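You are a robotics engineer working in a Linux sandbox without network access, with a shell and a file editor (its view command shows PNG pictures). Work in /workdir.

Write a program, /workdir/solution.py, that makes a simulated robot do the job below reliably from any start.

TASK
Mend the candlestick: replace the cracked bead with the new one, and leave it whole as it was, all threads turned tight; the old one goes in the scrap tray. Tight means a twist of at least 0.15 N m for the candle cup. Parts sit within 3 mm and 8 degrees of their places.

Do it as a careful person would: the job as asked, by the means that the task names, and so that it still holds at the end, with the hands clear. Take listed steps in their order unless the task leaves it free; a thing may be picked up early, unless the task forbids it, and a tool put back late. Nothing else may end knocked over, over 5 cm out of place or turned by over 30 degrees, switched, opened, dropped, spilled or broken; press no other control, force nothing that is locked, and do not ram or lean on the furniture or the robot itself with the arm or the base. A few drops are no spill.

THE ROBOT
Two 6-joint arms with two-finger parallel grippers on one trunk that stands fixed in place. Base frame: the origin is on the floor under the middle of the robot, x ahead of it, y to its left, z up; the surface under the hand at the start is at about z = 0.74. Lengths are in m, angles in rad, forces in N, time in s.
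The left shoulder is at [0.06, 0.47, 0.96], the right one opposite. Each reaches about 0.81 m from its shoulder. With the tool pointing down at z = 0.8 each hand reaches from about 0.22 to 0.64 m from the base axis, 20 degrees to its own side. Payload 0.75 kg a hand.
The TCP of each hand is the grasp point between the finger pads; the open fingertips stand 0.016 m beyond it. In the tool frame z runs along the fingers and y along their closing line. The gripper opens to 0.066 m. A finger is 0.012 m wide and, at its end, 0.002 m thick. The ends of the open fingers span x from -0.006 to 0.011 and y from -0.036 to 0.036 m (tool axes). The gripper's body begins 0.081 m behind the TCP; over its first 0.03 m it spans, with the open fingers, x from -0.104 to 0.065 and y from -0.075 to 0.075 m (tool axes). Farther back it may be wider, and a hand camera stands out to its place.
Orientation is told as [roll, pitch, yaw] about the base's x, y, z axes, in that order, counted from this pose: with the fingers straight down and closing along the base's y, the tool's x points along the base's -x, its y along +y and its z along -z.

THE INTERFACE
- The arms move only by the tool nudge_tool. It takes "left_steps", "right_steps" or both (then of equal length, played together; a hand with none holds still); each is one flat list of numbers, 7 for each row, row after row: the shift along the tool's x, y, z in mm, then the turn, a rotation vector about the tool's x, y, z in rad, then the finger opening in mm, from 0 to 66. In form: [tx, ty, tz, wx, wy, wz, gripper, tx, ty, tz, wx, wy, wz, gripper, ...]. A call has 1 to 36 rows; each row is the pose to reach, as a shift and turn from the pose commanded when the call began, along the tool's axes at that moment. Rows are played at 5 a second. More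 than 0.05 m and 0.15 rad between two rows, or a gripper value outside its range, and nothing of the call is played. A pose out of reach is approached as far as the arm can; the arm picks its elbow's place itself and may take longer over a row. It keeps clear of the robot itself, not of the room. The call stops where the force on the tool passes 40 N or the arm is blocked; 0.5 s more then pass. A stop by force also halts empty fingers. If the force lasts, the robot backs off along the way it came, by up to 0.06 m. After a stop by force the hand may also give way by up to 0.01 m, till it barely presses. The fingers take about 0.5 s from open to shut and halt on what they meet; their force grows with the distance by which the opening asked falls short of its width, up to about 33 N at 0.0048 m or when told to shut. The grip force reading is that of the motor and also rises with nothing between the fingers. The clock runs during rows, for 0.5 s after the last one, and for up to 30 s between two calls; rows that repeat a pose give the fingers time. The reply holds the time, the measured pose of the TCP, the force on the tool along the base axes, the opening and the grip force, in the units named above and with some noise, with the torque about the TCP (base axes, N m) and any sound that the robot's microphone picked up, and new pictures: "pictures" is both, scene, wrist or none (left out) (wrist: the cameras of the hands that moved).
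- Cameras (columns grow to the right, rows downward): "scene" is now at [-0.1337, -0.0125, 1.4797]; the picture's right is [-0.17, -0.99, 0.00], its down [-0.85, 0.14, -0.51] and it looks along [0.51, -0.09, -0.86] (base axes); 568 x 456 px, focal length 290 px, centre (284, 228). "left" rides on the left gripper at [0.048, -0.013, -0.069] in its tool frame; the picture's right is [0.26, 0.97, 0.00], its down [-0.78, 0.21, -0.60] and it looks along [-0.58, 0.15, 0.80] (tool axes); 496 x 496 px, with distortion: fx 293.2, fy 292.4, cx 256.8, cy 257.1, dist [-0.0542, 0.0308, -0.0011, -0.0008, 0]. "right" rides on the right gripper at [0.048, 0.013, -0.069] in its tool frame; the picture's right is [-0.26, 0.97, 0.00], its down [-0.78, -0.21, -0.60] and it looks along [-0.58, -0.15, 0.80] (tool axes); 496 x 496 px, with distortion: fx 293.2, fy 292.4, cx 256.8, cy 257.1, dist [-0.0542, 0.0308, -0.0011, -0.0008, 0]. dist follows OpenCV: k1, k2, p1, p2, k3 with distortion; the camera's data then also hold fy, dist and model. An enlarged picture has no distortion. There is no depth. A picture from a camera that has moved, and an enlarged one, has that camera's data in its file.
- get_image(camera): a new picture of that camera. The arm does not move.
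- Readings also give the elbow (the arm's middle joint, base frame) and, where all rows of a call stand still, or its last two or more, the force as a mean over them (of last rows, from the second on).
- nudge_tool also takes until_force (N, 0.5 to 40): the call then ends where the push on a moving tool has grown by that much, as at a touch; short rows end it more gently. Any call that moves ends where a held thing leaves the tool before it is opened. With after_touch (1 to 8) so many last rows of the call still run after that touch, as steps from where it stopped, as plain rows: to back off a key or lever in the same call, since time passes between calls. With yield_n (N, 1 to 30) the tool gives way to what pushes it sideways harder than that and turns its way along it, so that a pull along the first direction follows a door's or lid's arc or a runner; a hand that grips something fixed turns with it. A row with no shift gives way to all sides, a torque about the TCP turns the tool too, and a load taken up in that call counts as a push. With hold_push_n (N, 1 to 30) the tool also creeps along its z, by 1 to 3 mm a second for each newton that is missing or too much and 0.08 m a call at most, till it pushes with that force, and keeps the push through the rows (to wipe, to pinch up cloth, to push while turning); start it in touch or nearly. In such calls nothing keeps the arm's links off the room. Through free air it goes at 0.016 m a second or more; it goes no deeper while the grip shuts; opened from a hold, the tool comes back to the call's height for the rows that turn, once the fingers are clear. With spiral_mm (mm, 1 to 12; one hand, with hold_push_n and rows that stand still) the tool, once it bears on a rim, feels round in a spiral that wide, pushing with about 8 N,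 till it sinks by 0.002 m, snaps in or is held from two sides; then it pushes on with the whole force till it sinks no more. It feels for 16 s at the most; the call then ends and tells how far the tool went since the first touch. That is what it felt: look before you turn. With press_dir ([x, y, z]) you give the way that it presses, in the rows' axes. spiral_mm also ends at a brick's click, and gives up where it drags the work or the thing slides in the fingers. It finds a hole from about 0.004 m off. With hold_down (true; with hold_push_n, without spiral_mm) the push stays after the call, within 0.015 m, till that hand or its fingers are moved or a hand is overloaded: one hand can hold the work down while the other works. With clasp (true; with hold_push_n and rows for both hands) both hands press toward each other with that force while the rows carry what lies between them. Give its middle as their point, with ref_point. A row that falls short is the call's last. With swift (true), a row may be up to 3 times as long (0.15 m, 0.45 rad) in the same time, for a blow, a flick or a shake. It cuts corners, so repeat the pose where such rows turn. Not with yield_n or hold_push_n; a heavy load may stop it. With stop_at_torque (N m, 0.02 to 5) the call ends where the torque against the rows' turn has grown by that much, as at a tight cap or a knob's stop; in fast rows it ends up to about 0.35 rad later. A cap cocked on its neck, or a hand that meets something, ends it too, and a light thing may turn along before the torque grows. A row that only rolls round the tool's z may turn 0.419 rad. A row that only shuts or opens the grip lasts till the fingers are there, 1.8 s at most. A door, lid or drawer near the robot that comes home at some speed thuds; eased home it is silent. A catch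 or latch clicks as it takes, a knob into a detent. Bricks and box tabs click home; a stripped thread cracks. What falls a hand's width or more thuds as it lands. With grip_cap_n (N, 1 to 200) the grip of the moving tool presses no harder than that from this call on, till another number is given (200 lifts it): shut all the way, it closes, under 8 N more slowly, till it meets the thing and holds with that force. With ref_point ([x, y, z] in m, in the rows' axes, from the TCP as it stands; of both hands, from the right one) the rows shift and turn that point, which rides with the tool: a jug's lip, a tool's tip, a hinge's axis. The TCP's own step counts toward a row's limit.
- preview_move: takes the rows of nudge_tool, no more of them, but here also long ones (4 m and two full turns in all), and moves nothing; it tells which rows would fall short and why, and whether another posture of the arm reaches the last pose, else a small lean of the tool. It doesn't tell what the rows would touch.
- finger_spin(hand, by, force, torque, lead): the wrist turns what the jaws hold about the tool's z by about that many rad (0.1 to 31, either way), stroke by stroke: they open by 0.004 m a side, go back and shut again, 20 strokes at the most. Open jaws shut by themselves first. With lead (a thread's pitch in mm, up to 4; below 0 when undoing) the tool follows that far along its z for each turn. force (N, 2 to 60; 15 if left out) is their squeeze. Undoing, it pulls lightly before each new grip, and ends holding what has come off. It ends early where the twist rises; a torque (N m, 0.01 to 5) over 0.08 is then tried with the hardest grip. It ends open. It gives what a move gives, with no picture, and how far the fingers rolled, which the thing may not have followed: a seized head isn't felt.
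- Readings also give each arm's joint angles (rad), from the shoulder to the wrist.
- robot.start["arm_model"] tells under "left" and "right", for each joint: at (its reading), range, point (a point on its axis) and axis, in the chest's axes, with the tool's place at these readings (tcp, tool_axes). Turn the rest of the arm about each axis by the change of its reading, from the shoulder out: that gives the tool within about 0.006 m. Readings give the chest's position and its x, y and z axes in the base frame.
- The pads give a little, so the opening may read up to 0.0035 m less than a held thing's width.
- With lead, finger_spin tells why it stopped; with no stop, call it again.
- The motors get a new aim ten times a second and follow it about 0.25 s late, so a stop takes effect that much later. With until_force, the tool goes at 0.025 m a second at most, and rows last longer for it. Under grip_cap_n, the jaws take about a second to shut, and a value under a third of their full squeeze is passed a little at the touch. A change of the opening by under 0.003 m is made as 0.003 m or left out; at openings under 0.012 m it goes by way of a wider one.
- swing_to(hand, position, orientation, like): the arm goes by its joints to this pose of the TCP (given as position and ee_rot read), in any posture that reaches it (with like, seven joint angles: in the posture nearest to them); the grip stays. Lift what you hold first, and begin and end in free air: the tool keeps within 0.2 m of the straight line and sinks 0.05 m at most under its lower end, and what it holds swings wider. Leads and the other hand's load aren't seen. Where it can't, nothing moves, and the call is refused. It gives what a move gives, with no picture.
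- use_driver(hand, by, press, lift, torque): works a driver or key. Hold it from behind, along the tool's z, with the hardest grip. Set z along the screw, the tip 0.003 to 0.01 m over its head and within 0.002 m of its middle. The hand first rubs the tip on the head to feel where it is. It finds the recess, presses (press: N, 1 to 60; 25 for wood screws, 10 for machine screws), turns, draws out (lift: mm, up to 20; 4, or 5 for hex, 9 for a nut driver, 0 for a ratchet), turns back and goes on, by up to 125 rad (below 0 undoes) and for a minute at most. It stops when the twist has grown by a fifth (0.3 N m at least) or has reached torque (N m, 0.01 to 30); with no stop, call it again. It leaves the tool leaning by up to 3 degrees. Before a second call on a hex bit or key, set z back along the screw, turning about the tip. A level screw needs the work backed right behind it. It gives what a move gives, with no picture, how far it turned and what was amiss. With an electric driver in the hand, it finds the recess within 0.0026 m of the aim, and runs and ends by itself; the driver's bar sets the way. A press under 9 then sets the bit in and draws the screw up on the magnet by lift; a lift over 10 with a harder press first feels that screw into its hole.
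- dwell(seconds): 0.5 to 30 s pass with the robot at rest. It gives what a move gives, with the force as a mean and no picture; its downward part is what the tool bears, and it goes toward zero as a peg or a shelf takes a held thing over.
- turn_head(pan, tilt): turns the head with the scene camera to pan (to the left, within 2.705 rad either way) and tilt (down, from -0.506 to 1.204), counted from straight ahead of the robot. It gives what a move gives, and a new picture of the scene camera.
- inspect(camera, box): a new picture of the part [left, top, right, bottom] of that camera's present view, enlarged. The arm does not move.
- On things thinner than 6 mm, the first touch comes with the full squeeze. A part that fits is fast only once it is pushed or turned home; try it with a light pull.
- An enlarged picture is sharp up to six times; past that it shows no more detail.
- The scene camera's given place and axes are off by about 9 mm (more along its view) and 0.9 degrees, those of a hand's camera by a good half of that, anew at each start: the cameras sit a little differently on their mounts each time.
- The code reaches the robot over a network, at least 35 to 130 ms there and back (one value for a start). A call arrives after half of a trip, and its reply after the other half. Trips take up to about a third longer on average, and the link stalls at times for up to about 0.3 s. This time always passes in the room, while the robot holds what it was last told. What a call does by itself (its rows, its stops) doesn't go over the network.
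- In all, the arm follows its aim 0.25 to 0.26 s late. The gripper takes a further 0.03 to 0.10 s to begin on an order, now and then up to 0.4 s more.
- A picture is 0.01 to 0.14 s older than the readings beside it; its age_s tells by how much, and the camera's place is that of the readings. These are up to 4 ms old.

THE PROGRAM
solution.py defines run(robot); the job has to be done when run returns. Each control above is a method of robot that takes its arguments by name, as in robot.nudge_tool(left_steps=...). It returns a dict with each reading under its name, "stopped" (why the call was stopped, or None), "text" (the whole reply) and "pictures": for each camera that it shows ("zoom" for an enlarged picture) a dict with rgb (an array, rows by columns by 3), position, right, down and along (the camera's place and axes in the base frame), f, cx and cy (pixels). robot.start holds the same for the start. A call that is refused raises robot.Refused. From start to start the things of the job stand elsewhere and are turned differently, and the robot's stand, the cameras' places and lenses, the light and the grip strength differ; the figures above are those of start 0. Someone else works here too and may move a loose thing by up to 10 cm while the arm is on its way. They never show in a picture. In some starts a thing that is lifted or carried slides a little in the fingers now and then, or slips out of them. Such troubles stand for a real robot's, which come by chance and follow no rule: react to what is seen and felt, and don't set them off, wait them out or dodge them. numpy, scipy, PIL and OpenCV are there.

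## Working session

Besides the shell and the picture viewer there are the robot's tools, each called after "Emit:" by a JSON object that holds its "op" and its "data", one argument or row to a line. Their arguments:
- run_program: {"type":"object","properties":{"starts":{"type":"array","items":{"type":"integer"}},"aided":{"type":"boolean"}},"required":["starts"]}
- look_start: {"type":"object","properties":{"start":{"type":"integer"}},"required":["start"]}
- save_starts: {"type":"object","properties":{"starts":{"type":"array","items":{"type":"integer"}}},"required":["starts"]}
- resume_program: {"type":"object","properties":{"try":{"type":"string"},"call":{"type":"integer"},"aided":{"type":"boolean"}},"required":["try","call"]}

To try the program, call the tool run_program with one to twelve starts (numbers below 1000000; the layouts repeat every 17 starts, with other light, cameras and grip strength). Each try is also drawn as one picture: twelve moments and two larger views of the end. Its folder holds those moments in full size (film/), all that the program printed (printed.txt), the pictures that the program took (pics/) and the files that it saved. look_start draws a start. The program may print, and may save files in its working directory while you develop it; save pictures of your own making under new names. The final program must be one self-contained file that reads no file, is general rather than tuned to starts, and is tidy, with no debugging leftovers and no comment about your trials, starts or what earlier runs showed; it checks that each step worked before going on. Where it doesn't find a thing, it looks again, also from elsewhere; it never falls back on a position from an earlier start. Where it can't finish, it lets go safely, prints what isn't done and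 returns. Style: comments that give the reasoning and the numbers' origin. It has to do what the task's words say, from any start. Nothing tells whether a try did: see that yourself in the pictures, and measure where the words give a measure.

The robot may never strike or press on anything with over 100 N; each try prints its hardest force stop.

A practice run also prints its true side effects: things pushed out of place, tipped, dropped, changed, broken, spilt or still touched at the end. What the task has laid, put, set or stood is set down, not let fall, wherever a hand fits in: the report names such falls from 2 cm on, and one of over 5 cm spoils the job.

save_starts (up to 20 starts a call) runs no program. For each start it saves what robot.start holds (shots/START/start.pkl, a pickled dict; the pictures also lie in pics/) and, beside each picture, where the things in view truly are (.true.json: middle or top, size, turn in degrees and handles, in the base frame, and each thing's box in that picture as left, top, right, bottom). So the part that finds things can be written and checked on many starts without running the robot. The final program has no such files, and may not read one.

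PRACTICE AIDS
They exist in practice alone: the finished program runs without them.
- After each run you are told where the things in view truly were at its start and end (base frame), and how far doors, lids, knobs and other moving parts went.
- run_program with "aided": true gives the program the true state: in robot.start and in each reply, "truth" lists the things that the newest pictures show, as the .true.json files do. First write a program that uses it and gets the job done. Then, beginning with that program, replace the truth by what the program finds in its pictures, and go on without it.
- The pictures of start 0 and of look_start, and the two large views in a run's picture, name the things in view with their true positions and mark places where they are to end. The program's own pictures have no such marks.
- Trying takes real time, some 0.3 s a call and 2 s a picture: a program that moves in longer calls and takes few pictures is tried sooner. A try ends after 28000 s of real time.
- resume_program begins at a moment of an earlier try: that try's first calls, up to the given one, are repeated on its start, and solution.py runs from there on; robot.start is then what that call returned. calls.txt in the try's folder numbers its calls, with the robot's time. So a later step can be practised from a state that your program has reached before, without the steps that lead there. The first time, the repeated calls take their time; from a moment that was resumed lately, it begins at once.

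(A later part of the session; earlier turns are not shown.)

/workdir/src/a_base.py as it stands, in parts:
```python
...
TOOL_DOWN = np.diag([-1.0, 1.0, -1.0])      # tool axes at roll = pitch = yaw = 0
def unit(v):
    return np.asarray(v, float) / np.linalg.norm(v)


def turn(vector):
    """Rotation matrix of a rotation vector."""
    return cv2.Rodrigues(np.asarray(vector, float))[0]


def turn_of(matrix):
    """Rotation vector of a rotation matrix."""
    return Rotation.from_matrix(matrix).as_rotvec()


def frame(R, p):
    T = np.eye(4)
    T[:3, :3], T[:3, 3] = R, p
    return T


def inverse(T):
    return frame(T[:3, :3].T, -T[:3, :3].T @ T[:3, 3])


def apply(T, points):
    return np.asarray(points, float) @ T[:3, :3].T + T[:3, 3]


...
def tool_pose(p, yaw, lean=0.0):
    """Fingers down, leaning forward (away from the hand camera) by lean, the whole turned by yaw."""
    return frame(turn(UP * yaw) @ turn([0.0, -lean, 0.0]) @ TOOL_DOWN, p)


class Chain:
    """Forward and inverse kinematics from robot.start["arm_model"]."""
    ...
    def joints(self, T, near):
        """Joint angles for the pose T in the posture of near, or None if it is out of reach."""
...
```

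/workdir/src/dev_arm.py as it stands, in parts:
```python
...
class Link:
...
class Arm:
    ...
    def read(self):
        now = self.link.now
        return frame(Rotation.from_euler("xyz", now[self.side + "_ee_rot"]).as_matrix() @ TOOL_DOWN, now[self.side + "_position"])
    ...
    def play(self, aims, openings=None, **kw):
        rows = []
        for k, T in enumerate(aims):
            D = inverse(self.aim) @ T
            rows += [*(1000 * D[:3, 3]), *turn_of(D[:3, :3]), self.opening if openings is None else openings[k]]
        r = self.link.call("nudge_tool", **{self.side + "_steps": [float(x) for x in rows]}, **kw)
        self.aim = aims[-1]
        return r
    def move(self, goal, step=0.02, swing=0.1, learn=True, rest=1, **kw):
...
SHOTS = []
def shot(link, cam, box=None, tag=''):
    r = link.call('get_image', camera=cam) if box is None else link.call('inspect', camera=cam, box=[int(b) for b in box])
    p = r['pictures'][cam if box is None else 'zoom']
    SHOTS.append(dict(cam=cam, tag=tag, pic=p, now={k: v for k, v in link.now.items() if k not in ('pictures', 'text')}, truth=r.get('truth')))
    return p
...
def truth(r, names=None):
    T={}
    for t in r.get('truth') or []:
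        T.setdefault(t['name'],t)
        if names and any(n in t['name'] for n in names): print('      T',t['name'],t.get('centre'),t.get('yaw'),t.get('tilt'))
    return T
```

Emit:
{"op": "run_program", "data": {
  "starts": [1,7],
  "aided": true
}}

```text
start 1: the program ran to its end; ended at 165 s after 121 calls; force stops 0; side effects: none; picture: runs/006_start1/film.png
truly, at the start (base frame, m): silver stem middle [0.38, -0.048, 0.791], turned -90.0 degrees; gilt collar middle [0.38, -0.048, 0.81], turned -90.0 degrees; new bead middle [0.388, 0.09, 0.765], turned 30.0 degrees; drip pan middle [0.38, -0.048, 0.855], turned -90.0 degrees; candle cup middle [0.38, -0.048, 0.873], turned -90.0 degrees; cracked bead middle [0.38, -0.048, 0.828], turned -90.0 degrees; candle scrap top [0.44, -0.228, 0.756], turned -90.0 degrees; candlestick foot middle [0.38, -0.048, 0.808], turned -90.0 degrees; repair board middle [0.38, -0.048, 0.75], turned -90.0 degrees; scrap tray middle [0.44, -0.228, 0.766], turned -90.0 degrees
truly, at the end (base frame, m): silver stem middle [0.38, -0.048, 0.791], turned -90.0 degrees; gilt collar middle [0.38, -0.048, 0.81], turned -90.0 degrees; new bead middle [0.388, 0.09, 0.765], turned 30.0 degrees; gilt collar middle [0.38, -0.048, 0.845], turned -90.0 degrees; drip pan middle [0.38, -0.048, 0.855], turned -90.0 degrees; candle cup middle [0.38, -0.048, 0.873], turned -90.0 degrees; cracked bead middle [0.38, -0.048, 0.828], turned -90.0 degrees; candle scrap top [0.44, -0.228, 0.756], turned -90.0 degrees; candlestick foot middle [0.38, -0.048, 0.808], turned -90.0 degrees; repair board middle [0.38, -0.048, 0.75], turned -90.0 degrees; scrap tray middle [0.44, -0.228, 0.766], turned -90.0 degrees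; candlestick leaflet middle [0.734, -0.16, 0.873], turned -105.0 degrees
   2 [-0.8  0.3  2.5] 0.2
    0 [ 1.8  0.3 -0.9] 0.2    1 [-0.4  0.8  1.3] 0.33    2 [-0.9 -0.3 -0.8] 0.29
    0 [-0.1 -0.1  3.4] 0.2    1 [0.6 0.7 1.9] 0.2    2 [ 0.5  0.5 -1.3] 0.19
    0 [0.7 1.  2.9] 0.41    1 [-0.9 -0.5 -2. ] 0.13    2 [-0.5 -0.7 -1. ] 0.29
    0 [ 0.9 -0.4  0.7] 0.33    1 [ 0.3 -0.2  2.5] 0.11    2 [ 0.5 -0.8  0.6] 0.2
    0 [-1.6 -0.6 -1.1] 0.16    1 [ 0.3  0.7 -0.1] 0.11    2 [ 0.3  0.6 -0.3] 0.2
    0 [ 0.2  0.4 -0.1] 0.24
    0 [ 1.1 -0.5  1.1] 0.33    1 [0.4 0.5 1. ] 0.16    2 [0.4 0.5 0.9] 0.29
    0 [-0.2 -0.2 -1.5] 0.33    1 [ 0.2 -0.1 -0.2] 0.13
    0 [-1.3 -0.1 -2. ] 0.41    1 [ 0.1  0.6 -0.3] 0.13    2 [1.  1.8 2.7] 0.53
    0 [0.2 0.2 0.1] 0.11
    0 [0.3 0.5 0.2] 0.27    1 [0.5 0.7 0.1] 0.4    2 [-0.9  0.   1.5] 0.38
    0 [-0.7  0.1 -3.3] 0.28    1 [-0.4  0.3 -0.8] 0.16    2 [0. 0. 0.] 0.11
    0 [-2.1  0.5  1.2] 0.13    1 [-0.1 -2.1 -0.5] 0.26    2 [ 1.   0.5 -0.9] 0.16
    0 [1.  0.4 0. ] 0.2    1 [-0.2  0.   0.8] 0.26    2 [-0.8 -0.8  2.1] 0.2
    0 [-1.2  0.8  2.6] 0.39    1 [-0.1 -0.4 -1.1] 0.13    2 [ 0.6 -0.8 -0.2] 0.13
    0 [ 1.4 -0.3  0.9] 0.26    1 [-1.1 -0.6 -0.4] 0.21    2 [-0.5  0.  -0.4] 0.13
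    0 [0.6 1.4 3.4] 0.64    1 [ 0.8 -0.2  0.6] 0.24    2 [ 0.4 -0.6  0.1] 0.13
    0 [ 1.  -0.1  0.9] 0.23    1 [-0.8  0.  -1.2] 0.63    2 [ 0.1 -0.5 -0.1] 0.24
    0 [ 2.  -1.1 -2.7] 0.71    1 [ 0.6  0.  -1.8] 0.48    2 [ 0.8  0.  -0.3] 0.31
    0 [-0.6 -0.5  1.2] 0.31    1 [ 0.2  0.  -1.4] 0.45    2 [-1.3  0.7 -1.7] 0.44
    0 [-0.1  0.9  0.8] 0.4    1 [-0.9  0.4 -0.8] 0.39    2 [-0.3  0.   1.4] 0.42
    0 [ 0.6 -0.7  0.3] 0.74    1 [-0.6 -1.3 -1.2] 0.27    2 [0.  0.7 0.9] 0.21
    0 [-0.1  0.5 -1.1] 0.25    1 [-1.1 -0.1 -0.6] 0.24    2 [-1.4 -0.3 -0.4] 0.13
    0 [-1.3  0.1  3.2] 0.3    1 [ 0.8 -0.3 -1.9] 0.17    2 [ 1.3 -0.4  1.1] 0.21
    0 [ 1.1 -1.5  1.6] 0.42    1 [ 1.1 -0.8 -2.8] 0.48    2 [ 0.4  0.3 -1.4] 0.2
[[-0.2019  9.9813 -2.6852 -0.1545  4.0774 -0.6803]
 [ 1.0125 16.1713  4.9634  0.8666 -0.1329 -0.0536]]
    0 [ 0.6 -1.1 -1.4] 0.53    1 [ 0.2 -1.3 -1.3] 0.41    2 [ 0.6 -0.9 -1.3] 0.41
    0 [ 0.1 -0.7 -0.8] 0.53    1 [ 1.1 -1.  -2.1] 0.13    2 [-1.3  1.8 -2.9] 0.99
    0 [4.7 0.3 1.6] 0.89    1 [-1.2  3.  -2. ] 0.49    2 [ 0.7 -3.4  2.2] 0.6
    0 [0.  0.9 0.9] 0.29    1 [-1.3  1.  -1.1] 0.34    2 [ 1.6 -1.   1.2] 0.33
    0 [ 2.3 -0.3 -0.9] 0.24    1 [-1.2  0.7 -1.5] 0.38    2 [ 0.  -0.6  0.2] 0.25
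[[-1.463   3.485   0.2203 -0.8573  1.6871 -0.2374]
 [ 3.4502 12.7227  7.7786  5.6967  0.3433  7.5965]]

start 7: the program ran to its end; ended at 170 s after 126 calls; force stops 0; side effects: none; picture: runs/006_start7/film.png
truly, at the start (base frame, m): silver stem middle [0.33, -0.098, 0.791], turned -90.0 degrees; gilt collar middle [0.33, -0.098, 0.81], turned -90.0 degrees; new bead middle [0.418, 0.018, 0.765], turned 95.0 degrees; drip pan middle [0.33, -0.098, 0.855], turned -90.0 degrees; candle cup middle [0.33, -0.098, 0.873], turned -90.0 degrees; cracked bead middle [0.33, -0.098, 0.828], turned -90.0 degrees; candle scrap top [0.39, -0.278, 0.756], turned -90.0 degrees; candlestick foot middle [0.33, -0.098, 0.808], turned -90.0 degrees; scrap tray middle [0.39, -0.278, 0.766], turned -90.0 degrees; repair board middle [0.33, -0.098, 0.75], turned -90.0 degrees; candlestick leaflet middle [0.681, -0.018, 0.873], turned -85.0 degrees
truly, at the end (base frame, m): silver stem middle [0.33, -0.098, 0.791], turned -90.0 degrees; gilt collar middle [0.33, -0.098, 0.81], turned -90.0 degrees; new bead middle [0.418, 0.018, 0.765], turned 95.0 degrees; gilt collar middle [0.33, -0.098, 0.845], turned -90.0 degrees; drip pan middle [0.33, -0.098, 0.855], turned -90.0 degrees; candle cup middle [0.33, -0.098, 0.873], turned -90.0 degrees; cracked bead middle [0.33, -0.098, 0.828], turned -90.0 degrees; candle scrap top [0.39, -0.278, 0.756], turned -90.0 degrees; candlestick foot middle [0.33, -0.098, 0.808], turned -90.0 degrees; repair board middle [0.33, -0.098, 0.75], turned -90.0 degrees; scrap tray middle [0.39, -0.278, 0.766], turned -90.0 degrees; candlestick leaflet middle [0.681, -0.018, 0.873], turned -85.0 degrees
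. ] 0.16    1 [ 0.8 -1.2  0.1] 0.26    2 [ 0.9 -0.2  2.1] 0.06
    0 [1.  0.2 0.2] 0.21    1 [ 0.4 -0.7  1. ] 0.11    2 [ 0.5 -0.8 -0.5] 0.2
    0 [ 2.2  0.3 -0.4] 0.28    1 [0.7 0.8 0.7] 0.28    2 [-0.2 -0.3  0.5] 0.16
    0 [1.4 0.1 1.2] 0.16    1 [ 1.1 -0.4  0.2] 0.26    2 [0.  0.2 0.1] 0.16
    0 [-0.3  0.6  0.4] 0.28    1 [ 0.1  0.5 -0.9] 0.17    2 [ 0.2  0.3 -0.7] 0.21
    0 [-0.8  0.2  0.1] 0.38    1 [0.9 0.3 0.8] 0.21    2 [-0.1  0.  -0.4] 0.11
    0 [-0.2  1.1 -0.4] 0.45    1 [0.2 1.1 0. ] 0.31    2 [-0.5  0.1  0.1] 0.46
    0 [-0.5  0.1  1.4] 0.17    1 [ 0.2  0.7 -0.2] 0.29    2 [0.3 0.2 0.5] 0.26
    0 [-0.6  0.6  0.8] 0.29    1 [-0.3 -0.5 -0.8] 0.31    2 [0.  0.  0.4] 0.11
    0 [-0.1  0.   0.5] 0.21    1 [-0.1  0.   0.6] 0.21    2 [0.1 0.3 0.6] 0.21
    0 [ 0.1 -0.9 -0.5] 0.23    1 [0.1 0.5 0.1] 0.16    2 [-0.1 -0.1  0. ] 0.26
    0 [ 0.1  0.9 -1.1] 0.31    1 [0.1 0.7 1.4] 0.29    2 [ 0.4 -0.6 -0.5] 0.24
    0 [-1.6  0.9  1.2] 0.42    1 [-1.4  0.9  0.4] 0.2    2 [-0.6  0.1 -0.2] 0.2
    0 [-1.6 -2.5  0.8] 0.33    1 [ 0.  -0.8 -0.3] 0.11    2 [0.6 0.2 0.6] 0.21
    0 [ 1.5 -0.2 -0.5] 0.38    1 [0.7 0.9 0. ] 0.37    2 [0.7 0.9 0.1] 0.37
    0 [ 1.9 -1.1  0.3] 0.39    1 [ 0.7 -0.4  0.5] 0.21    2 [-0.6  0.6  0.4] 0.28
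    0 [0.9 1.2 2.3] 0.68    1 [ 1.3 -1.5 -1.4] 0.5    2 [ 0.4 -0.4  0.4] 0.12
    0 [-4.7  2.2 -1.7] 1.11    1 [-0.8  0.4 -0.6] 0.76    2 [-0.4  0.4 -0.6] 0.49
    0 [-0.6  0.2  2.5] 0.18    1 [-0.6  0.6 -1.2] 0.32    2 [-0.5 -0.3 -1.1] 0.33
    0 [-1.1  0.4 -1.2] 0.17    1 [2.5 0.3 1.1] 0.43    2 [ 0.1 -0.4 -0.2] 0.16
    0 [-0.8  1.7  2.1] 0.6    1 [-0.3  0.6  0.1] 0.24    2 [-0.3  0.5  0.2] 0.24
    0 [-0.7  0.6  0.8] 0.2    1 [-0.4 -0.2 -0.4] 0.14    2 [ 0.8 -0.2 -0.4] 0.06
    0 [ 0.7 -1.4 -2.5] 0.69    1 [ 1.1  0.6 -2.3] 0.23    2 [ 0.7 -0.2 -2. ] 0.29
    0 [0.8 1.4 2.2] 0.28    1 [0.4 1.3 0.7] 0.31    2 [-0.3  0.4 -0.6] 0.28
[[ 0.7343 10.2287 -1.7313 -5.757   2.198   1.4098]
 [ 2.1253 13.5974  3.8977  1.7536  0.1554  0.6158]]
    0 [-2.4 -1.6  1.5] 0.66    1 [-1.3 -1.3  1.3] 1.09    2 [-0.9  1.4 -1.9] 0.6
    0 [ 1.3  3.5 -2.8] 0.55    1 [-0.6 -1.3  0.5] 0.28    2 [-1.1  0.4 -0.5] 0.29
    0 [ 0.8  0.8 -0.1] 0.57    1 [ 0.8 -1.3 -1. ] 0.38    2 [ 0.3  0.7 -3. ] 0.24
    0 [ 1.7 -0.1 -0.5] 0.29    1 [-1.8 -1.  -1.1] 0.48    2 [-0.8  0.  -3.2] 0.24
    0 [-0.1  0.7 -0.4] 0.08    1 [-0.1 -0.5  0.9] 0.23    2 [0.8 0.1 0.7] 0.3
[[ 0.8937  0.4735  4.5876 -6.4456  0.2399  2.977 ]
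 [ 2.1645 13.4795  6.1686  2.3256  0.0189  2.2758]]
```

```bash
cd /workdir; cat > vis0.py <<'EOF'
exec(open('/workdir/src/a_base.py').read())
import pickle
from scipy.optimize import least_squares
from scipy.ndimage import map_coordinates
np.set_printoptions(precision=4, suppress=True, linewidth=170)
def read_pose(now,side): return frame(Rotation.from_euler("xyz", now[side + "_ee_rot"]).as_matrix() @ TOOL_DOWN, now[side + "_position"])
class View:
    def __init__(s,p):
        s.rgb=p['rgb']; s.f=np.array([p['f'],p.get('fy',p['f'])]); s.c=np.array([p['cx'],p['cy']]); s.dist=np.array(p.get('dist',np.zeros(5)),float)
        u,_,v=np.linalg.svd(np.c_[p['right'],p['down'],p['along']]); s.T=frame(u@v,p['position'])
        s.lin=((s.rgb/255.0)**2.2).astype(np.float32)
    def pix(s,Xc):
        z=np.maximum(Xc[...,2],1e-3); x=Xc[...,0]/z; y=Xc[...,1]/z; r2=np.minimum(x*x+y*y,4); k1,k2,p1,p2,k3=s.dist
        g=1+r2*(k1+r2*(k2+r2*k3))
        return np.stack([x*g+2*p1*x*y+p2*(r2+2*x*x), y*g+p1*(r2+2*y*y)+2*p2*x*y],-1)*s.f+s.c
    def project(s,X,T=None): return s.pix(apply(inverse(s.T if T is None else T),X))
    def sample(s,uv,img=None):
        img=s.rgb.astype(np.float32) if img is None else img
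        sh=uv.shape[:-1]; m=uv.reshape(-1,2)
        return np.stack([map_coordinates(img[...,k],[m[:,1],m[:,0]],order=1,cval=np.nan) for k in range(3)],-1).reshape(*sh,3)
def circle(r,z,n=90,c=(0,0)):
    a=np.arange(n)*2*np.pi/n
    return np.c_[c[0]+r*np.cos(a),c[1]+r*np.sin(a),np.full(n,z)], np.c_[-np.sin(a),np.cos(a),np.zeros(n)]
def draw(img,uv,col=(255,0,255),k=1):
    for u in uv:
        if np.all(np.abs(u)<1e4): cv2.circle(img,(int(round((u[0]+.5)*k*16-8)),int(round((u[1]+.5)*k*16-8))),14,col,-1,cv2.LINE_AA,4)
def tile(imgs,cols,path='/workdir/m.png',size=None):
    if size: imgs=[cv2.resize(i,(size,int(size*i.shape[0]/i.shape[1])),interpolation=cv2.INTER_AREA) for i in imgs]
    h=max(i.shape[0] for i in imgs); w=max(i.shape[1] for i in imgs)
    W=np.zeros((h*((len(imgs)+cols-1)//cols),w*cols,3),np.uint8)
    for k,i in enumerate(imgs): W[(k//cols)*h:(k//cols)*h+i.shape[0],(k%cols)*w:(k%cols)*w+i.shape[1]]=i
    cv2.imwrite(path,W[...,::-1])
EOF
cat > an2.py <<'EOF'
exec(open('vis0.py').read())
S,HR,HL,st,C=pickle.load(open('runs/006_start7/d.pkl','rb'))
out=[]
for i in [1,7,11,14,16,18,22,23,27,29]:
    v=View(S[i]['pic']); img=v.rgb.copy()
    draw(img,v.project(circle(0.0505,0.756,40,C)[0]))
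    cs=np.array([[-.12,-.25],[.12,-.25],[.12,.25],[-.12,.25],[-.12,-.25]])
    for a,b in zip(cs,cs[1:]):
        X=np.c_[np.linspace(a,b,40)+C[:2],np.full(40,0.752)]; X=X[apply(inverse(v.T),X)[:,2]>0.03]; draw(img,v.project(X))
    out.append(img)
tile(out,5,size=330)
EOF
python3 an2.py
```

```text
(no output)
```

View /workdir/m.png

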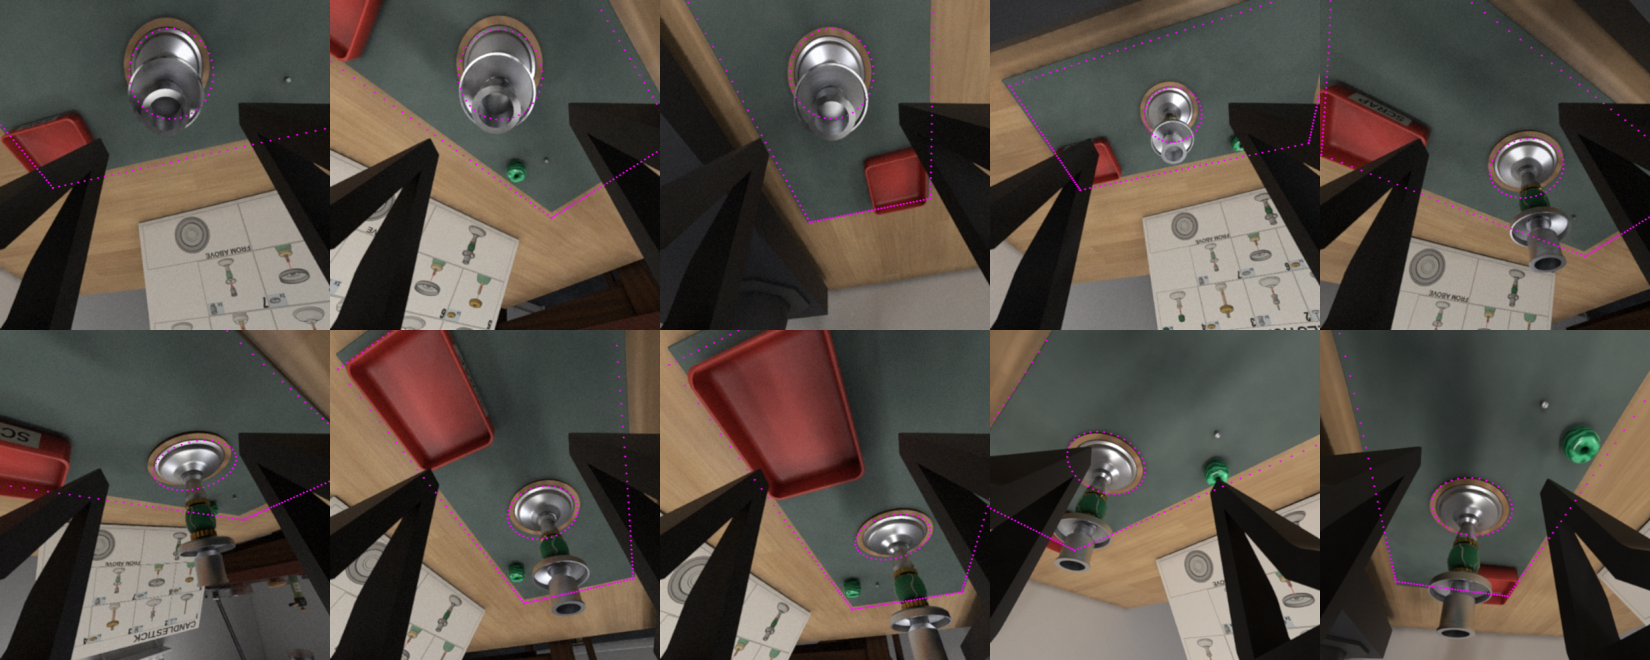

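```bash
cd /workdir; cat >> vis0.py <<'EOF'
def warm(c): return (c[...,0]-c[...,1])/(c.sum(-1)/3+8)
def world_points(C,cam,ro=0.0505,h=0.004,bx=0.12,by=0.25):
    X,t=circle(ro,0.752,120,C); o=np.c_[t[:,1],-t[:,0],0*t[:,0]]
    far=((cam-X)*o).sum(1)<0
    X[far,2]+=h
    Xs=[X];Ts=[t];Os=[o];K=[np.where(far,0,1)]
    cs=np.array([[-bx,-by],[bx,-by],[bx,by],[-bx,by],[-bx,-by]])
    for a,b in zip(cs,cs[1:]):
        n=int(np.linalg.norm(b-a)/0.004)
        X=np.c_[np.linspace(a,b,n)[3:-3]+C[:2],np.full(n-6,0.752)]; t=np.r_[unit(b-a),0]; o=np.array([t[1],-t[0],0])
        if (cam-X[0])@o<0:
            Xs.append(X);Ts.append(np.tile(t,(len(X),1)));Os.append(np.tile(-o,(len(X),1)));K.append(np.full(len(X),2))
    return np.vstack(Xs),np.vstack(Ts),np.vstack(Os),np.concatenate(K)   # O points to the green side
def measure(v,T,X,t,o,W):
    ok=apply(inverse(T),X)[:,2]>0.03
    u=v.project(X,T); tt=v.project(X+1e-4*t,T)-u; tt/=np.linalg.norm(tt,axis=1)[:,None]+1e-12
    n=np.c_[tt[:,1],-tt[:,0]]; n*=np.sign(((v.project(X+1e-4*o,T)-u)*n).sum(1))[:,None]
    s=np.arange(-W-5,W+5.01,0.5)
    P=np.mean([v.sample(u[:,None]+s[None,:,None]*n[:,None]+k*tt[:,None]) for k in (-1,0,1)],0)
    ok&=~np.isnan(P).any((1,2)); P=np.nan_to_num(P)
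    f=P[...,0]-0.9*P[...,1]
    g=f[:,:-4]-f[:,4:]; sg=s[2:-2]
    w=warm(P); lum=P.mean(-1)
    idx=np.arange(8,len(sg)-8)
    inner=w[:,idx+2-6]; outer=w[:,idx+2+7]; 
    good=(inner>0.1)&(inner<0.6)&(outer<0.0)&(lum[:,idx+9]>30)&(lum[:,idx-4]>35)
    sc=np.where(good,g[:,idx],0); k=sc.argmax(1); ok&=sc.max(1)>5; k=idx[k]
    win=k[:,None]+np.arange(-4,5); gw=np.maximum(np.take_along_axis(g,win,1)-0.3*g[np.arange(len(k)),k][:,None],0)
    d=(gw*sg[win]).sum(1)/(gw.sum(1)+1e-9)
    return ok,u+d[:,None]*n,n
def fit(v,T,C,Ws=(30,20,10,4,3),**kw):
    T0=T.copy()
    for W in Ws:
        X,t,o,K=world_points(C,T[:3,3],**kw)
        ok,u,n=measure(v,T,X,t,o,W); X,u,n,K=X[ok],u[ok],n[ok],K[ok]
        def pose(x): return frame(turn(x[3:])@T0[:3,:3],T0[:3,3]+x[:3])
        def res(x): return np.r_[((v.project(X,pose(x))-u)*n).sum(1),x[:3]/0.02*0.3,x[3:]/0.1*0.3]
        x=np.r_[T[:3,3]-T0[:3,3],turn_of(T[:3,:3]@T0[:3,:3].T)]
        for fs in (W/3,max(0.3,W/12)):
            r=least_squares(res,x,loss='cauchy',f_scale=fs,x_scale=[1e-3]*3+[5e-3]*3); x=r.x
        T=pose(x)
    e=res(x)[:-6]
    return T,dict(X=X,u=u,n=n,K=K,e=e,cov=np.linalg.inv(r.jac.T@r.jac)*0.3**2)
EOF
cat > an2.py <<'EOF'
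exec(open('vis0.py').read())
import sys
for run in ['006_start7','006_start1']:
    S,HR,HL,st,C=pickle.load(open(f'runs/{run}/d.pkl','rb'))
    out=[];F=[]
    for i in range(len(S)):
        v=View(S[i]['pic']); img=v.rgb.copy()
        T,m=fit(v,v.T,C); F.append((T,m))
        Tr=read_pose(S[i]['now'],S[i]['cam']); Tt=T@inverse(v.T)@Tr
        if run.endswith('7'): print(i,[int((m['K']==k).sum()) for k in range(3)],'res',np.round([np.median(m['e'][m['K']==k]) if (m['K']==k).any() else 0 for k in range(3)],2),round(np.median(np.abs(m['e'])),2),'dp',np.round(1000*(Tt[:3,3]-Tr[:3,3]),1),'dw',np.round(np.degrees(turn_of(Tt[:3,:3]@Tr[:3,:3].T)),2),'sd',np.round(np.degrees(np.sqrt(np.diag(m['cov'])[3:])),2))
    pickle.dump(F,open(f'runs/{run}/F.pkl','wb'))
EOF
python3 an2.py
```

```text
0 [56, 0, 77] res [-0.01  0.   -0.01] 0.08 dp [4.5 1.8 1.2] dw [ 0.45 -1.48  0.29] sd [0.08 0.17 0.06]
1 [74, 0, 57] res [-0.  0.  0.] 0.1 dp [5.5 0.1 0.4] dw [ 0.88 -1.33  0.57] sd [0.73 0.15 0.46]
2 [73, 0, 54] res [-0.    0.    0.01] 0.11 dp [ 5.5 -1.1  0.6] dw [ 1.34 -1.32  0.8 ] sd [0.93 0.16 0.56]
3 [51, 23, 60] res [ 0.04 -0.05  0.01] 0.1 dp [ 4.6 -3.4 -0.9] dw [ 1.89 -1.67  1.17] sd [0.89 0.19 0.56]
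4 [60, 16, 60] res [ 0.01 -0.    0.  ] 0.08 dp [5.6 1.2 0.2] dw [ 0.49 -1.25  0.34] sd [0.07 0.12 0.07]
5 [55, 19, 60] res [ 0.02 -0.06 -0.01] 0.09 dp [ 5.1  1.9 -0.3] dw [ 0.29 -1.4   0.14] sd [0.84 0.14 0.53]
6 [73, 0, 83] res [-0.    0.    0.01] 0.1 dp [5.2 3.7 0.3] dw [ 0.66 -1.28  0.38] sd [0.73 0.14 0.46]
7 [72, 0, 146] res [ 0.02  0.   -0.01] 0.07 dp [ 3.6  7.4 -0.1] dw [ 0.37 -1.33  0.18] sd [0.03 0.06 0.03]
8 [72, 0, 166] res [0.02 0.   0.  ] 0.09 dp [1.4 8.7 0. ] dw [ 0.42 -1.14  0.21] sd [0.03 0.05 0.02]
9 [75, 0, 110] res [0.02 0.   0.02] 0.09 dp [ 4.1 -0.9  0. ] dw [ 0.35 -1.28  0.25] sd [0.06 0.08 0.03]
10 [74, 0, 122] res [0.03 0.   0.03] 0.11 dp [ 2.1 -2.9  0. ] dw [ 0.31 -1.15  0.28] sd [0.04 0.06 0.03]
11 [73, 0, 135] res [0.02 0.   0.01] 0.11 dp [-0.9 -3.  -0.4] dw [ 0.31 -0.94  0.23] sd [0.03 0.06 0.03]
12 [74, 0, 58] res [-0.02  0.   -0.01] 0.09 dp [ 5.2 -0.   0.2] dw [ 0.96 -1.35  0.6 ] sd [0.7  0.14 0.44]
13 [47, 39, 120] res [0.08 0.26 0.03] 0.14 dp [ 3.2  2.6 -0.8] dw [ 0.36 -1.66  0.33] sd [0.06 0.12 0.03]
14 [45, 45, 105] res [0.09 0.03 0.01] 0.14 dp [ 1.8  3.5 -0.7] dw [ 0.31 -1.7   0.05] sd [0.08 0.09 0.09]
15 [42, 45, 161] res [0.31 0.12 0.03] 0.15 dp [ 1.1  5.1 -1.9] dw [ 0.34 -2.26  0.15] sd [0.05 0.1  0.03]
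16 [64, 48, 113] res [0.71 0.09 0.06] 0.21 dp [ 2.   4.9 -4. ] dw [ 0.53 -2.39  0.39] sd [0.03 0.07 0.04]
17 [61, 50, 80] res [0.24 0.08 0.03] 0.21 dp [0.3 3.5 3. ] dw [ 0.36 -1.3   0.22] sd [0.04 0.08 0.07]
18 [57, 51, 69] res [ 0.18 -0.13  0.05] 0.21 dp [-3.6  2.4  5.3] dw [ 0.54 -0.98  0.5 ] sd [0.04 0.08 0.1 ]
19 [51, 23, 107] res [0.02 0.46 0.01] 0.15 dp [3.  6.3 3.2] dw [ 0.33 -1.38  0.13] sd [0.04 0.08 0.04]
20 [44, 0, 116] res [ 0.07  0.   -0.  ] 0.09 dp [4.  6.8 1.7] dw [ 0.33 -1.25  0.17] sd [0.04 0.12 0.03]
21 [13, 0, 110] res [ 0.01  0.   -0.01] 0.09 dp [3.  6.3 4.1] dw [ 0.37 -1.19  0.24] sd [0.13 0.09 0.09]
22 [67, 49, 144] res [0.47 0.08 0.01] 0.17 dp [2.8 4.3 0.3] dw [ 0.45 -1.17  0.42] sd [0.02 0.05 0.03]
23 [59, 52, 144] res [0.83 0.1  0.04] 0.23 dp [ 3.2  2.5 -0.2] dw [ 0.42 -1.12  0.39] sd [0.03 0.05 0.04]
24 [56, 44, 66] res [0.06 0.02 0.04] 0.15 dp [2.4 5.4 1.3] dw [-0.01 -1.49  0.01] sd [0.06 0.1  0.08]
25 [74, 0, 57] res [ 0.01  0.   -0.02] 0.07 dp [5.3 0.7 0.2] dw [ 0.7  -1.37  0.43] sd [0.67 0.14 0.43]
26 [41, 33, 195] res [ 0.14  1.33 -0.01] 0.1 dp [-3.4  2.7  3.3] dw [ 0.78 -2.19 -1.05] sd [0.04 0.09 0.02]
27 [42, 49, 113] res [0.49 0.03 0.03] 0.06 dp [-5.1  5.   2.6] dw [ 0.8 -2.5 -1.2] sd [0.05 0.05 0.04]
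28 [39, 34, 85] res [ 0.11 -0.02  0.02] 0.08 dp [1.3 8.2 0.6] dw [-0.62 -2.03 -2.44] sd [0.23 0.15 0.2 ]
29 [60, 49, 140] res [0.68 0.26 0.04] 0.18 dp [1.8 4.7 4.4] dw [ 0.72 -1.7  -1.11] sd [0.02 0.06 0.02]
30 [60, 50, 88] res [ 0.16 -0.    0.03] 0.12 dp [-3.5  9.9 -0.4] dw [-0.79 -2.3  -3.36] sd [0.12 0.07 0.16]
```

```bash
cd /workdir; cat > an3.py <<'EOF'
exec(open('vis0.py').read())
from scipy.sparse import lil_matrix
items=[]
for run in ['006_start7','006_start1']:
    S,HR,HL,st,C=pickle.load(open(f'runs/{run}/d.pkl','rb')); F=pickle.load(open(f'runs/{run}/F.pkl','rb'))
    for s,(T,m) in zip(S,F):
        if (m['K']==1).sum()>30: items.append((View(s['pic']),T,m,C))
def res(x,split=False):
    dr,dh,dh0,dby,bias,cx,cy=x[:7]*1e-3; out=[]
    for k,(v,T,m,C) in enumerate(items):
        y=x[7+6*k:13+6*k]*1e-3; Tn=frame(turn(y[3:])@T[:3,:3],T[:3,3]+y[:3])
        X=m['X'].copy(); K=m['K']; rel=X[:,:2]-C[:2]
        X[K<2,:2]+=rel[K<2]/0.0505*dr+[cx,cy]; X[K==0,2]+=dh; X[K==1,2]+=dh0
        e=(K==2)&(np.abs(rel[:,1])>0.2499); X[e,1]+=np.sign(rel[e,1])*dby
        out.append(((v.project(X,Tn)-m['u'])*m['n']).sum(1)+bias*1000)
    return out if split else np.concatenate(out)
N=7+6*len(items); r0=res(np.zeros(N),True); sp=lil_matrix((sum(map(len,r0)),N)); sp[:,:7]=1; a=0
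for k,r in enumerate(r0): sp[a:a+len(r),7+6*k:13+6*k]=1; a+=len(r)
r=least_squares(res,np.zeros(N),jac_sparsity=sp,loss='cauchy',f_scale=0.3,diff_step=None,max_nfev=60,x_scale='jac')
print('dr dh dh0 dby bias cx cy',r.x[:7],np.median(np.abs(r.fun)),np.median(np.abs(np.concatenate(r0))))
EOF
python3 an3.py
```

```text
dr dh dh0 dby bias cx cy [ 0.163  -0.5358  0.915  -0.163  -0.1595  0.1369 -0.0371] 0.11524372236064767 0.13223898055436956
```

```bash
cd /workdir; sed -i 's/def world_points(C,cam,ro=0.0505,h=0.004/def world_points(C,cam,ro=0.0506,h=0.0035/; s/    X\[far,2\]+=h$/    X[far,2]+=h; X[~far,2]+=0.0009/' vis0.py; python3 an2.py >/dev/null; cat > an4.py <<'EOF'
exec(open('vis0.py').read())
import sys
for run in ['006_start7','006_start1']:
    S,HR,HL,st,C=pickle.load(open(f'runs/{run}/d.pkl','rb')); F=pickle.load(open(f'runs/{run}/F.pkl','rb'))
    K=Chain(st,'right'); it=[]
    for s,(T,m) in zip(S,F):
        if s['cam']!='right': continue
        v=View(s['pic']); Tr=read_pose(s['now'],'right'); q=K.joints(Tr,np.array(s['now']['right_joint angles'])[K.used])
        _,J=K.pose(q,True)
        hh=min(HR,key=lambda h:np.abs(h[0]+h[3]-q).sum())
        it.append((q,inverse(Tr)@v.T,T,np.linalg.cholesky(np.linalg.inv(m['cov']+np.diag([1e-4]*3+[3e-4]*3)**2)).T,-J[2],hh[2],Tr))
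    def model(x,i,mode):
        q,M,T,Lm,g,way,Tr=i
        dq=x[:6].copy()
        if mode>=1: dq+=x[12:18]*g
        if mode>=2: dq+=x[18:24]*way
        return K.pose(q+dq)@M@frame(turn(x[9:12]),x[6:9])
    for mode in (0,1,2):
        def res(x):
            o=[]
            for i in it:
                P=model(x,i,mode); T=i[2]
                o.append(i[3]@np.r_[P[:3,3]-T[:3,3],turn_of(P[:3,:3]@T[:3,:3].T)])
            return np.r_[np.concatenate(o),x/0.1]
        r=least_squares(res,np.zeros(24),loss='soft_l1',f_scale=2)
        print(run,mode,'cost',round(r.cost),'dq',np.round(np.degrees(r.x[:6]),2),'mount',np.round(r.x[6:9]*1000,1),np.round(np.degrees(r.x[9:12]),2),'flex',np.round(np.degrees(r.x[12:18]),1),'bl',np.round(np.degrees(r.x[18:24]),2))
        if mode==1:
            for k,i in enumerate(it):
                P=model(r.x,i,mode)@inverse(i[1]); T=i[2]@inverse(i[1])
                if run.endswith('7') or k>12: print('  ',k,np.round(i[0],2),np.round(1000*(T[:3,3]-P[:3,3]),1),np.round(np.degrees(turn_of(T[:3,:3]@P[:3,:3].T)),2),i[5].astype(int))
EOF
python3 an4.py
```

```text
006_start7 0 cost 555 dq [ 0.43 -0.3   0.57 -0.64 -1.35  1.42] mount [0.1 3.8 2.6] [-0.28  0.52 -0.93] flex [0. 0. 0. 0. 0. 0.] bl [0. 0. 0. 0. 0. 0.]
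006_start7 1 cost 491 dq [ 0.45 -0.8   1.76 -0.65 -1.43  1.86] mount [-0.3  3.9  2.4] [-0.3   0.73 -1.27] flex [ 0.   1.1 -4.   1.1  5.5 -0. ] bl [0. 0. 0. 0. 0. 0.]
   0 [ 0.98  0.33  1.42 -0.08  1.34  1.  ] [-0.7 -0.6  0.3] [ 0.08 -0.18  0.03] [ 1 -1  0  1  0 -1]
   1 [ 0.94  0.39  1.44 -0.    1.31  0.94] [ 0.2 -1.7  0.4] [0.53 0.   0.31] [ 1 -1  1  0 -1 -1]
   2 [ 0.94  0.45  1.37 -0.    1.32  0.94] [ 0.2 -3.2  0.7] [1.04 0.01 0.59] [ 1  0  0  1 -1  1]
   3 [0.94 0.39 1.43 0.   1.32 0.94] [-0.  -2.7  0.2] [ 0.84 -0.02  0.47] [ 1  1  1 -1 -1  1]
   4 [0.95 0.35 1.52 0.   1.27 0.95] [ 0.3 -0.6  0.3] [0.2  0.07 0.09] [-1  0  1  1  1 -1]
   5 [ 0.94  0.39  1.43 -0.    1.32  0.94] [-0.3 -0.6 -0. ] [ 0.17 -0.03  0.02] [ 1  0  1  1  0 -1]
   6 [ 0.94  0.39  1.43 -0.    1.32  0.44] [ 0.2 -0.8  0.4] [0.23 0.14 0.15] [ 0 -1  0  0  1  1]
   7 [ 0.94  0.39  1.43 -0.    1.32 -0.06] [ 0.   0.8 -0.1] [-0.24  0.08 -0.06] [ 0 -1  1  1 -1  1]
   8 [ 0.94  0.39  1.43 -0.    1.32 -0.56] [0.3 1.  0.2] [-0.33  0.25 -0.03] [ 0  0  0 -1  1 -1]
   9 [ 0.94  0.39  1.43 -0.    1.31  1.44] [-0.3 -0.5  0.1] [ 0.14 -0.09  0.04] [ 0 -1  1  0 -1 -1]
   10 [0.94 0.39 1.43 0.   1.32 1.94] [-0.3 -0.9  0.2] [ 0.11 -0.11  0.06] [-1 -1  0  1 -1 -1]
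   11 [0.94 0.39 1.43 0.   1.32 2.54] [-0.2 -0.6 -0.2] [ 0.02 -0.03  0.01] [ 0  1 -1 -1  0  1]
   12 [0.94 0.39 1.43 0.   1.32 0.94] [-0.  -1.5  0.3] [0.53 0.01 0.3 ] [ 0  0  1 -1  1 -1]
   13 [ 1.04  0.28  1.51 -0.    1.36  1.03] [-2.   0.6 -0.9] [-0.07 -0.33  0.14] [-1  1  1  0  1 -1]
   14 [ 1.1   0.2   1.44 -0.    1.5   1.1 ] [-3.2  1.5 -0.9] [-0.21 -0.32 -0.07] [-1 -1  1  1 -1 -1]
   15 [0.92 0.05 1.77 0.   1.31 0.32] [-3.5  0.8 -1.9] [-0.17 -0.6  -0.07] [ 1  0 -1  0 -1  1]
   16 [ 0.94  0.07  2.04 -0.    1.02  0.14] [-1.3  0.7 -3.4] [-0.05 -0.74 -0.03] [ 0  0  0  1  1 -1]
   17 [ 0.99  0.06  2.28 -0.07  0.61  0.24] [-0.6  0.5 -0.7] [-0.09 -0.44 -0.11] [ 1  0  1  1 -1  1]
   18 [ 1.02 -0.02  2.5  -0.54  0.21  0.73] [-0.9 -0.2 -0.8] [-0.06 -0.75 -0.1 ] [ 1 -1  1  1 -1 -1]
   19 [ 0.98  0.08  1.88 -0.06  0.89  0.21] [-0.8  1.1 -0.3] [-0.3  -0.27 -0.2 ] [ 1 -1  1 -1 -1  1]
   20 [ 0.95  0.3   1.59 -0.    1.11  0.04] [0.4 0.8 0.1] [-0.24  0.06 -0.08] [ 0 -1  0 -1  1  1]
   21 [ 0.95  0.17  1.82 -0.03  0.76  0.07] [0.6 0.7 0.2] [-0.2  -0.02 -0.07] [ 1 -1  1 -1  1  1]
   22 [ 0.69  0.11  2.    0.    1.04 -0.72] [ 1.1 -1.2  0.4] [-0.06  0.29  0.02] [ 0  0  0 -1  0  1]
   23 [ 0.52  0.2   2.08  0.11  0.81 -1.05] [ 2.7 -2.3 -0.2] [ 0.15  0.23 -0.  ] [-1  1 -1  1  1 -1]
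   24 [ 1.17  0.38  1.4  -0.19  1.29  1.21] [-1.4  2.3 -0.6] [-0.52 -0.34 -0.39] [ 1 -1  1  1  1 -1]
   25 [0.94 0.39 1.43 0.   1.31 0.94] [-0.1 -1.2  0.3] [ 0.39 -0.04  0.2 ] [ 0 -1  1 -1  1 -1]
006_start7 2 cost 486 dq [ 0.45 -0.83  1.79 -0.65 -1.45  3.05] mount [-1.2  4.   2.4] [-0.3   1.45 -2.24] flex [ 0.   1.2 -3.9  1.1  5.5 -0. ] bl [-0.01 -0.   -0.02  0.   -0.    0.01]
006_start1 0 cost 524 dq [ 1.5  -0.14  0.44 -3.41 -1.04 -5.83] mount [ 1.2  1.2 -9.7] [ 0.19 -0.62  0.96] flex [0. 0. 0. 0. 0. 0.] bl [0. 0. 0. 0. 0. 0.]
006_start1 1 cost 488 dq [ 1.46  0.35  0.71 -3.34 -1.   -1.26] mount [ -3.5   1.4 -10. ] [ 0.13  2.16 -2.73] flex [ 0.  -0.7 -1.4 -0.1  1.7  0. ] bl [0. 0. 0. 0. 0. 0.]
   13 [ 1.    0.53  1.11 -0.    1.51  1.  ] [-0.6 -0.9  0.3] [ 0.21 -0.01  0.3 ] [ 1  1 -1  1  1 -1]
   14 [ 1.06  0.45  1.06 -0.    1.63  1.05] [-2.1  1.  -0.2] [-0.08 -0.24 -0.12] [-1  1 -1  1  1  0]
   15 [ 0.9   0.28  1.47 -0.    1.4   0.3 ] [-3.7  0.5 -2.3] [-0.09 -0.74 -0.09] [ 0  0 -1  1  1  0]
   16 [0.91 0.27 1.76 0.   1.11 0.11] [-1.2 -0.4 -2.3] [ 0.17 -0.55  0.17] [ 0  1 -1 -1  0  0]
   17 [ 0.94  0.25  2.01 -0.05  0.69  0.18] [-1.7 -0.   1. ] [-0.04 -0.18 -0.15] [ 1  1 -1  1  1  0]
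   18 [ 0.97  0.15  2.25 -0.33  0.25  0.46] [-1.4 -0.8 -0.4] [ 0.01 -0.57 -0.03] [ 1 -1  1 -1 -1  1]
   19 [ 0.95  0.29  1.58 -0.06  0.97  0.18] [-1.4  1.2 -0.8] [-0.32 -0.45 -0.24] [-1 -1  1  1 -1 -1]
   20 [0.92 0.54 1.21 0.   1.25 0.02] [ 0.3  0.7 -0.2] [-0.19 -0.01 -0.06] [ 1 -1  1 -1 -1  1]
   21 [ 0.93  0.37  1.51 -0.01  0.85  0.03] [1.7 0.8 0.1] [-0.22  0.18 -0.08] [ 0 -1  0 -1  0  1]
   22 [ 0.71  0.31  1.7  -0.    1.13 -0.7 ] [ 0.4 -1.1  0.4] [-0.01  0.26  0.  ] [ 1  0 -1  0  1  1]
   23 [ 0.57  0.37  1.8   0.1   0.91 -0.99] [ 1.1 -1.9 -1. ] [0.13 0.11 0.11] [-1  1 -1 -1  1 -1]
   24 [ 1.12  0.63  0.97 -0.18  1.45  1.13] [-0.4  2.8  0. ] [-0.49 -0.08 -0.46] [ 0  0 -1  1  1 -1]
   25 [0.92 0.66 0.98 0.   1.5  0.92] [ 0.9 -0.4  0.7] [0.17 0.27 0.04] [ 1 -1  1  1 -1  0]
006_start1 2 cost 475 dq [ 1.45  0.35  0.79 -3.33 -1.   -3.02] mount [ -1.8   1.3 -10.1] [ 0.12  1.12 -1.33] flex [-0.  -0.7 -1.6 -0.5  1.6  0. ] bl [ 0.02 -0.01 -0.    0.02  0.01  0.  ]
```

```bash
cd /workdir; cat > an5.py <<'EOF'
exec(open('vis0.py').read())
runs=[]
for run in ['006_start7','006_start1']:
    S,HR,HL,st,C=pickle.load(open(f'runs/{run}/d.pkl','rb')); F=pickle.load(open(f'runs/{run}/F.pkl','rb'))
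    K=Chain(st,'right'); it=[]
    for s,(T,m) in zip(S,F):
        if s['cam']!='right': continue
        v=View(s['pic']); Tr=read_pose(s['now'],'right'); q=K.joints(Tr,np.array(s['now']['right_joint angles'])[K.used])
        _,J=K.pose(q,True)
        keep=np.abs(m['e'])<1.5
        m={k:(a[keep] if k!='cov' else a) for k,a in m.items()}
        rel=m['X'][:,:2]-C[:2]; cls=m['K'].copy()
        for c,(ax,sg,lim) in enumerate([(0,1,.1199),(0,-1,.1199),(1,1,.2499),(1,-1,.2499)]): cls[(m['K']==2)&(rel[:,ax]*sg>lim)]=2+c
        it.append((q,inverse(Tr)@v.T,v,m,-J[2],cls,rel))
    runs.append((K,it))
names='dr dh dh0 far near left right dz bias df dcx dcy dk1'.split(); G=len(names)
def res(x,split=False,free=None):
    g=x[:G]*free; o=[]
    for r,(K,it) in enumerate(runs):
        y=x[G+18*r:G+18*r+18]*1e-3
        for q,M,v,m,gr,cls,rel in it:
            T=K.pose(q+y[:6]+y[12:18]*gr)@M@frame(turn(y[9:12]),y[6:9])
            X=m['X'].copy(); X[cls<2,:2]+=rel[cls<2]/0.0506*g[0]*1e-3; X[cls==0,2]+=g[1]*1e-3; X[cls==1,2]+=g[2]*1e-3
            X[cls==2,0]+=g[3]*1e-3; X[cls==3,0]-=g[4]*1e-3; X[cls==4,1]+=g[5]*1e-3; X[cls==5,1]-=g[6]*1e-3; X[cls>=2,2]+=g[7]*1e-3
            u=v.project(X,T); n=(u-v.c)/v.f; u=u+n*g[9]+g[10:12]+n*(n**2).sum(1)[:,None]*g[12]
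            o.append(((u-m['u'])*m['n']).sum(1)+g[8])
    return o if split else np.r_[np.concatenate(o),x/100]
for free in ([1,1,1,1,1,1,1,0,1,0,0,0,0],[1,1,1,1,1,1,1,1,1,1,1,1,1]):
    free=np.array(free); x=np.zeros(G+36)
    for fs in (5,0.5):
        r=least_squares(lambda x:res(x,free=free),x,loss='soft_l1',f_scale=fs,max_nfev=15); x=r.x
    print({n:round(float(a),2) for n,a in zip(names,x[:G]*free)},'med',np.median(np.abs(r.fun)))
    for k in range(2):
        y=x[G+18*k:G+18*k+18]*1e-3; print('  dq',np.round(np.degrees(y[:6]),2),'mount',np.round(y[6:9]*1000,1),np.round(np.degrees(y[9:12]),2),'flex',np.round(np.degrees(y[12:18]),1))
    print(np.round([np.median(np.abs(e)) for e in res(x,True,free)],2))
EOF
time python3 an5.py
```

```text
{'dr': -0.74, 'dh': 0.9, 'dh0': 3.12, 'far': 0.06, 'near': 0.06, 'left': 0.57, 'right': 0.36, 'dz': -0.0, 'bias': 0.43, 'df': -0.0, 'dcx': -0.0, 'dcy': 0.0, 'dk1': 0.0} med 0.16718317122774717
  dq [ 0.26 -0.38  0.64 -0.43 -1.08  2.43] mount [-0.7  5.1  3.8] [-0.04  1.27 -1.92] flex [-0.   0.6 -1.3 -0.3  1.2 -0. ]
  dq [ 1.37  0.11  0.4  -3.2  -0.9   1.91] mount [-6.   2.8 -8.2] [ 0.42  4.13 -5.47] flex [ 0.  -0.3 -0.6 -1.1  0.3 -0. ]
[0.23 0.23 0.24 0.12 0.1  0.2  0.14 0.11 0.18 0.19 0.21 0.24 0.16 0.29 0.23 0.17 0.13 0.15 0.18 0.22 0.13 0.17 0.15 0.21 0.16 0.15 0.18 0.17 0.09 0.08 0.1  0.08 0.21
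 0.25 0.16 0.17 0.08 0.25 0.16 0.09 0.14 0.21 0.23 0.38 0.12 0.19 0.16 0.14 0.28 0.23 0.09 0.15]
{'dr': -0.6, 'dh': -1.3, 'dh0': 0.82, 'far': -0.01, 'near': 0.0, 'left': 0.65, 'right': 0.52, 'dz': -2.49, 'bias': 0.27, 'df': -1.21, 'dcx': -0.86, 'dcy': -1.38, 'dk1': 0.57} med 0.16487449948259064
  dq [ 0.24 -0.24  0.66 -0.4  -1.22  0.22] mount [0.6 4.  5.9] [ 0.16 -0.12 -0.16] flex [-0.   0.5 -1.1  0.2  1.8  0. ]
  dq [ 1.35  0.24  0.43 -3.17 -1.01  1.56] mount [-6.   1.7 -6.1] [ 0.59  3.84 -5.2 ] flex [-0.  -0.3 -0.4 -0.5  0.8 -0. ]
[0.25 0.21 0.19 0.11 0.1  0.21 0.11 0.09 0.19 0.2  0.23 0.25 0.16 0.19 0.13 0.14 0.11 0.17 0.21 0.22 0.15 0.12 0.12 0.23 0.18 0.13 0.19 0.16 0.11 0.09 0.13 0.09 0.22
 0.26 0.17 0.16 0.1  0.24 0.17 0.09 0.14 0.15 0.26 0.41 0.12 0.18 0.18 0.22 0.2  0.22 0.09 0.16]
real	0m31.399s
user	0m39.428s
sys	0m0.229s
```

```bash
cd /workdir; cat src/a_base.py src/dev_arm.py > solution.py; cat >> solution.py <<'EOF'
def run(robot):
    link=Link(robot); R=Arm(link,'right'); L=Arm(link,'left')
    C=np.array(truth(robot.start)['candlestick foot']['centre'])*[1,1,0]
    L.move(tool_pose([0.3,0.35,1.0],0))
    for A,side,other in ((R,'right',-1),(L,'left',1)):
        if side=='right':
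            poses=[(0,0,0.95,0.9,0),(0,0,0.95,1.9,0),(0,0,0.95,-1.2,0),(0,0,0.95,0,0),(-0.06,-0.08,0.98,0.6,0),(-0.07,-0.1,0.87,0.8,0.3),(0,-0.15,0.9,1.4,0),(-0.02,-0.02,0.94,0.8,0.35)]
        else:
            poses=[(-0.03,0.15,0.95,-0.9,0),(-0.03,0.15,0.95,-1.9,0),(-0.03,0.15,0.95,-0.1,0),(-0.03,0.12,0.88,-0.9,0.3),(0,0.2,0.9,-1.5,0),(-0.04,0.08,0.93,-0.9,0.45)]
        for x,y,z,yaw,lean in poses:
            A.move(tool_pose(C+[x,y,z],yaw,lean))
            shot(link,side,tag='cal')
        shot(link,side,[150,50,398,298],tag='calzoom')
        A.move(tool_pose([0.35,0.35*other,0.98],0))
        A.move(tool_pose([0.42,0.42*other,0.88],0,0.1))
        for g in (66,48,30,14):
            A.opening=g; A.play([A.aim]*4)
            shot(link,side,tag='fing')
            shot(link,side,[130,130,378,378],tag='fingzoom')
        A.opening=66; A.move(tool_pose([0.3,0.35*other,1.0],0))
    pickle.dump((SHOTS,R.hist,L.hist,{k:v for k,v in robot.start.items() if k!='pictures'},C),open('d.pkl','wb'))
EOF
```

```text
(no output)
```

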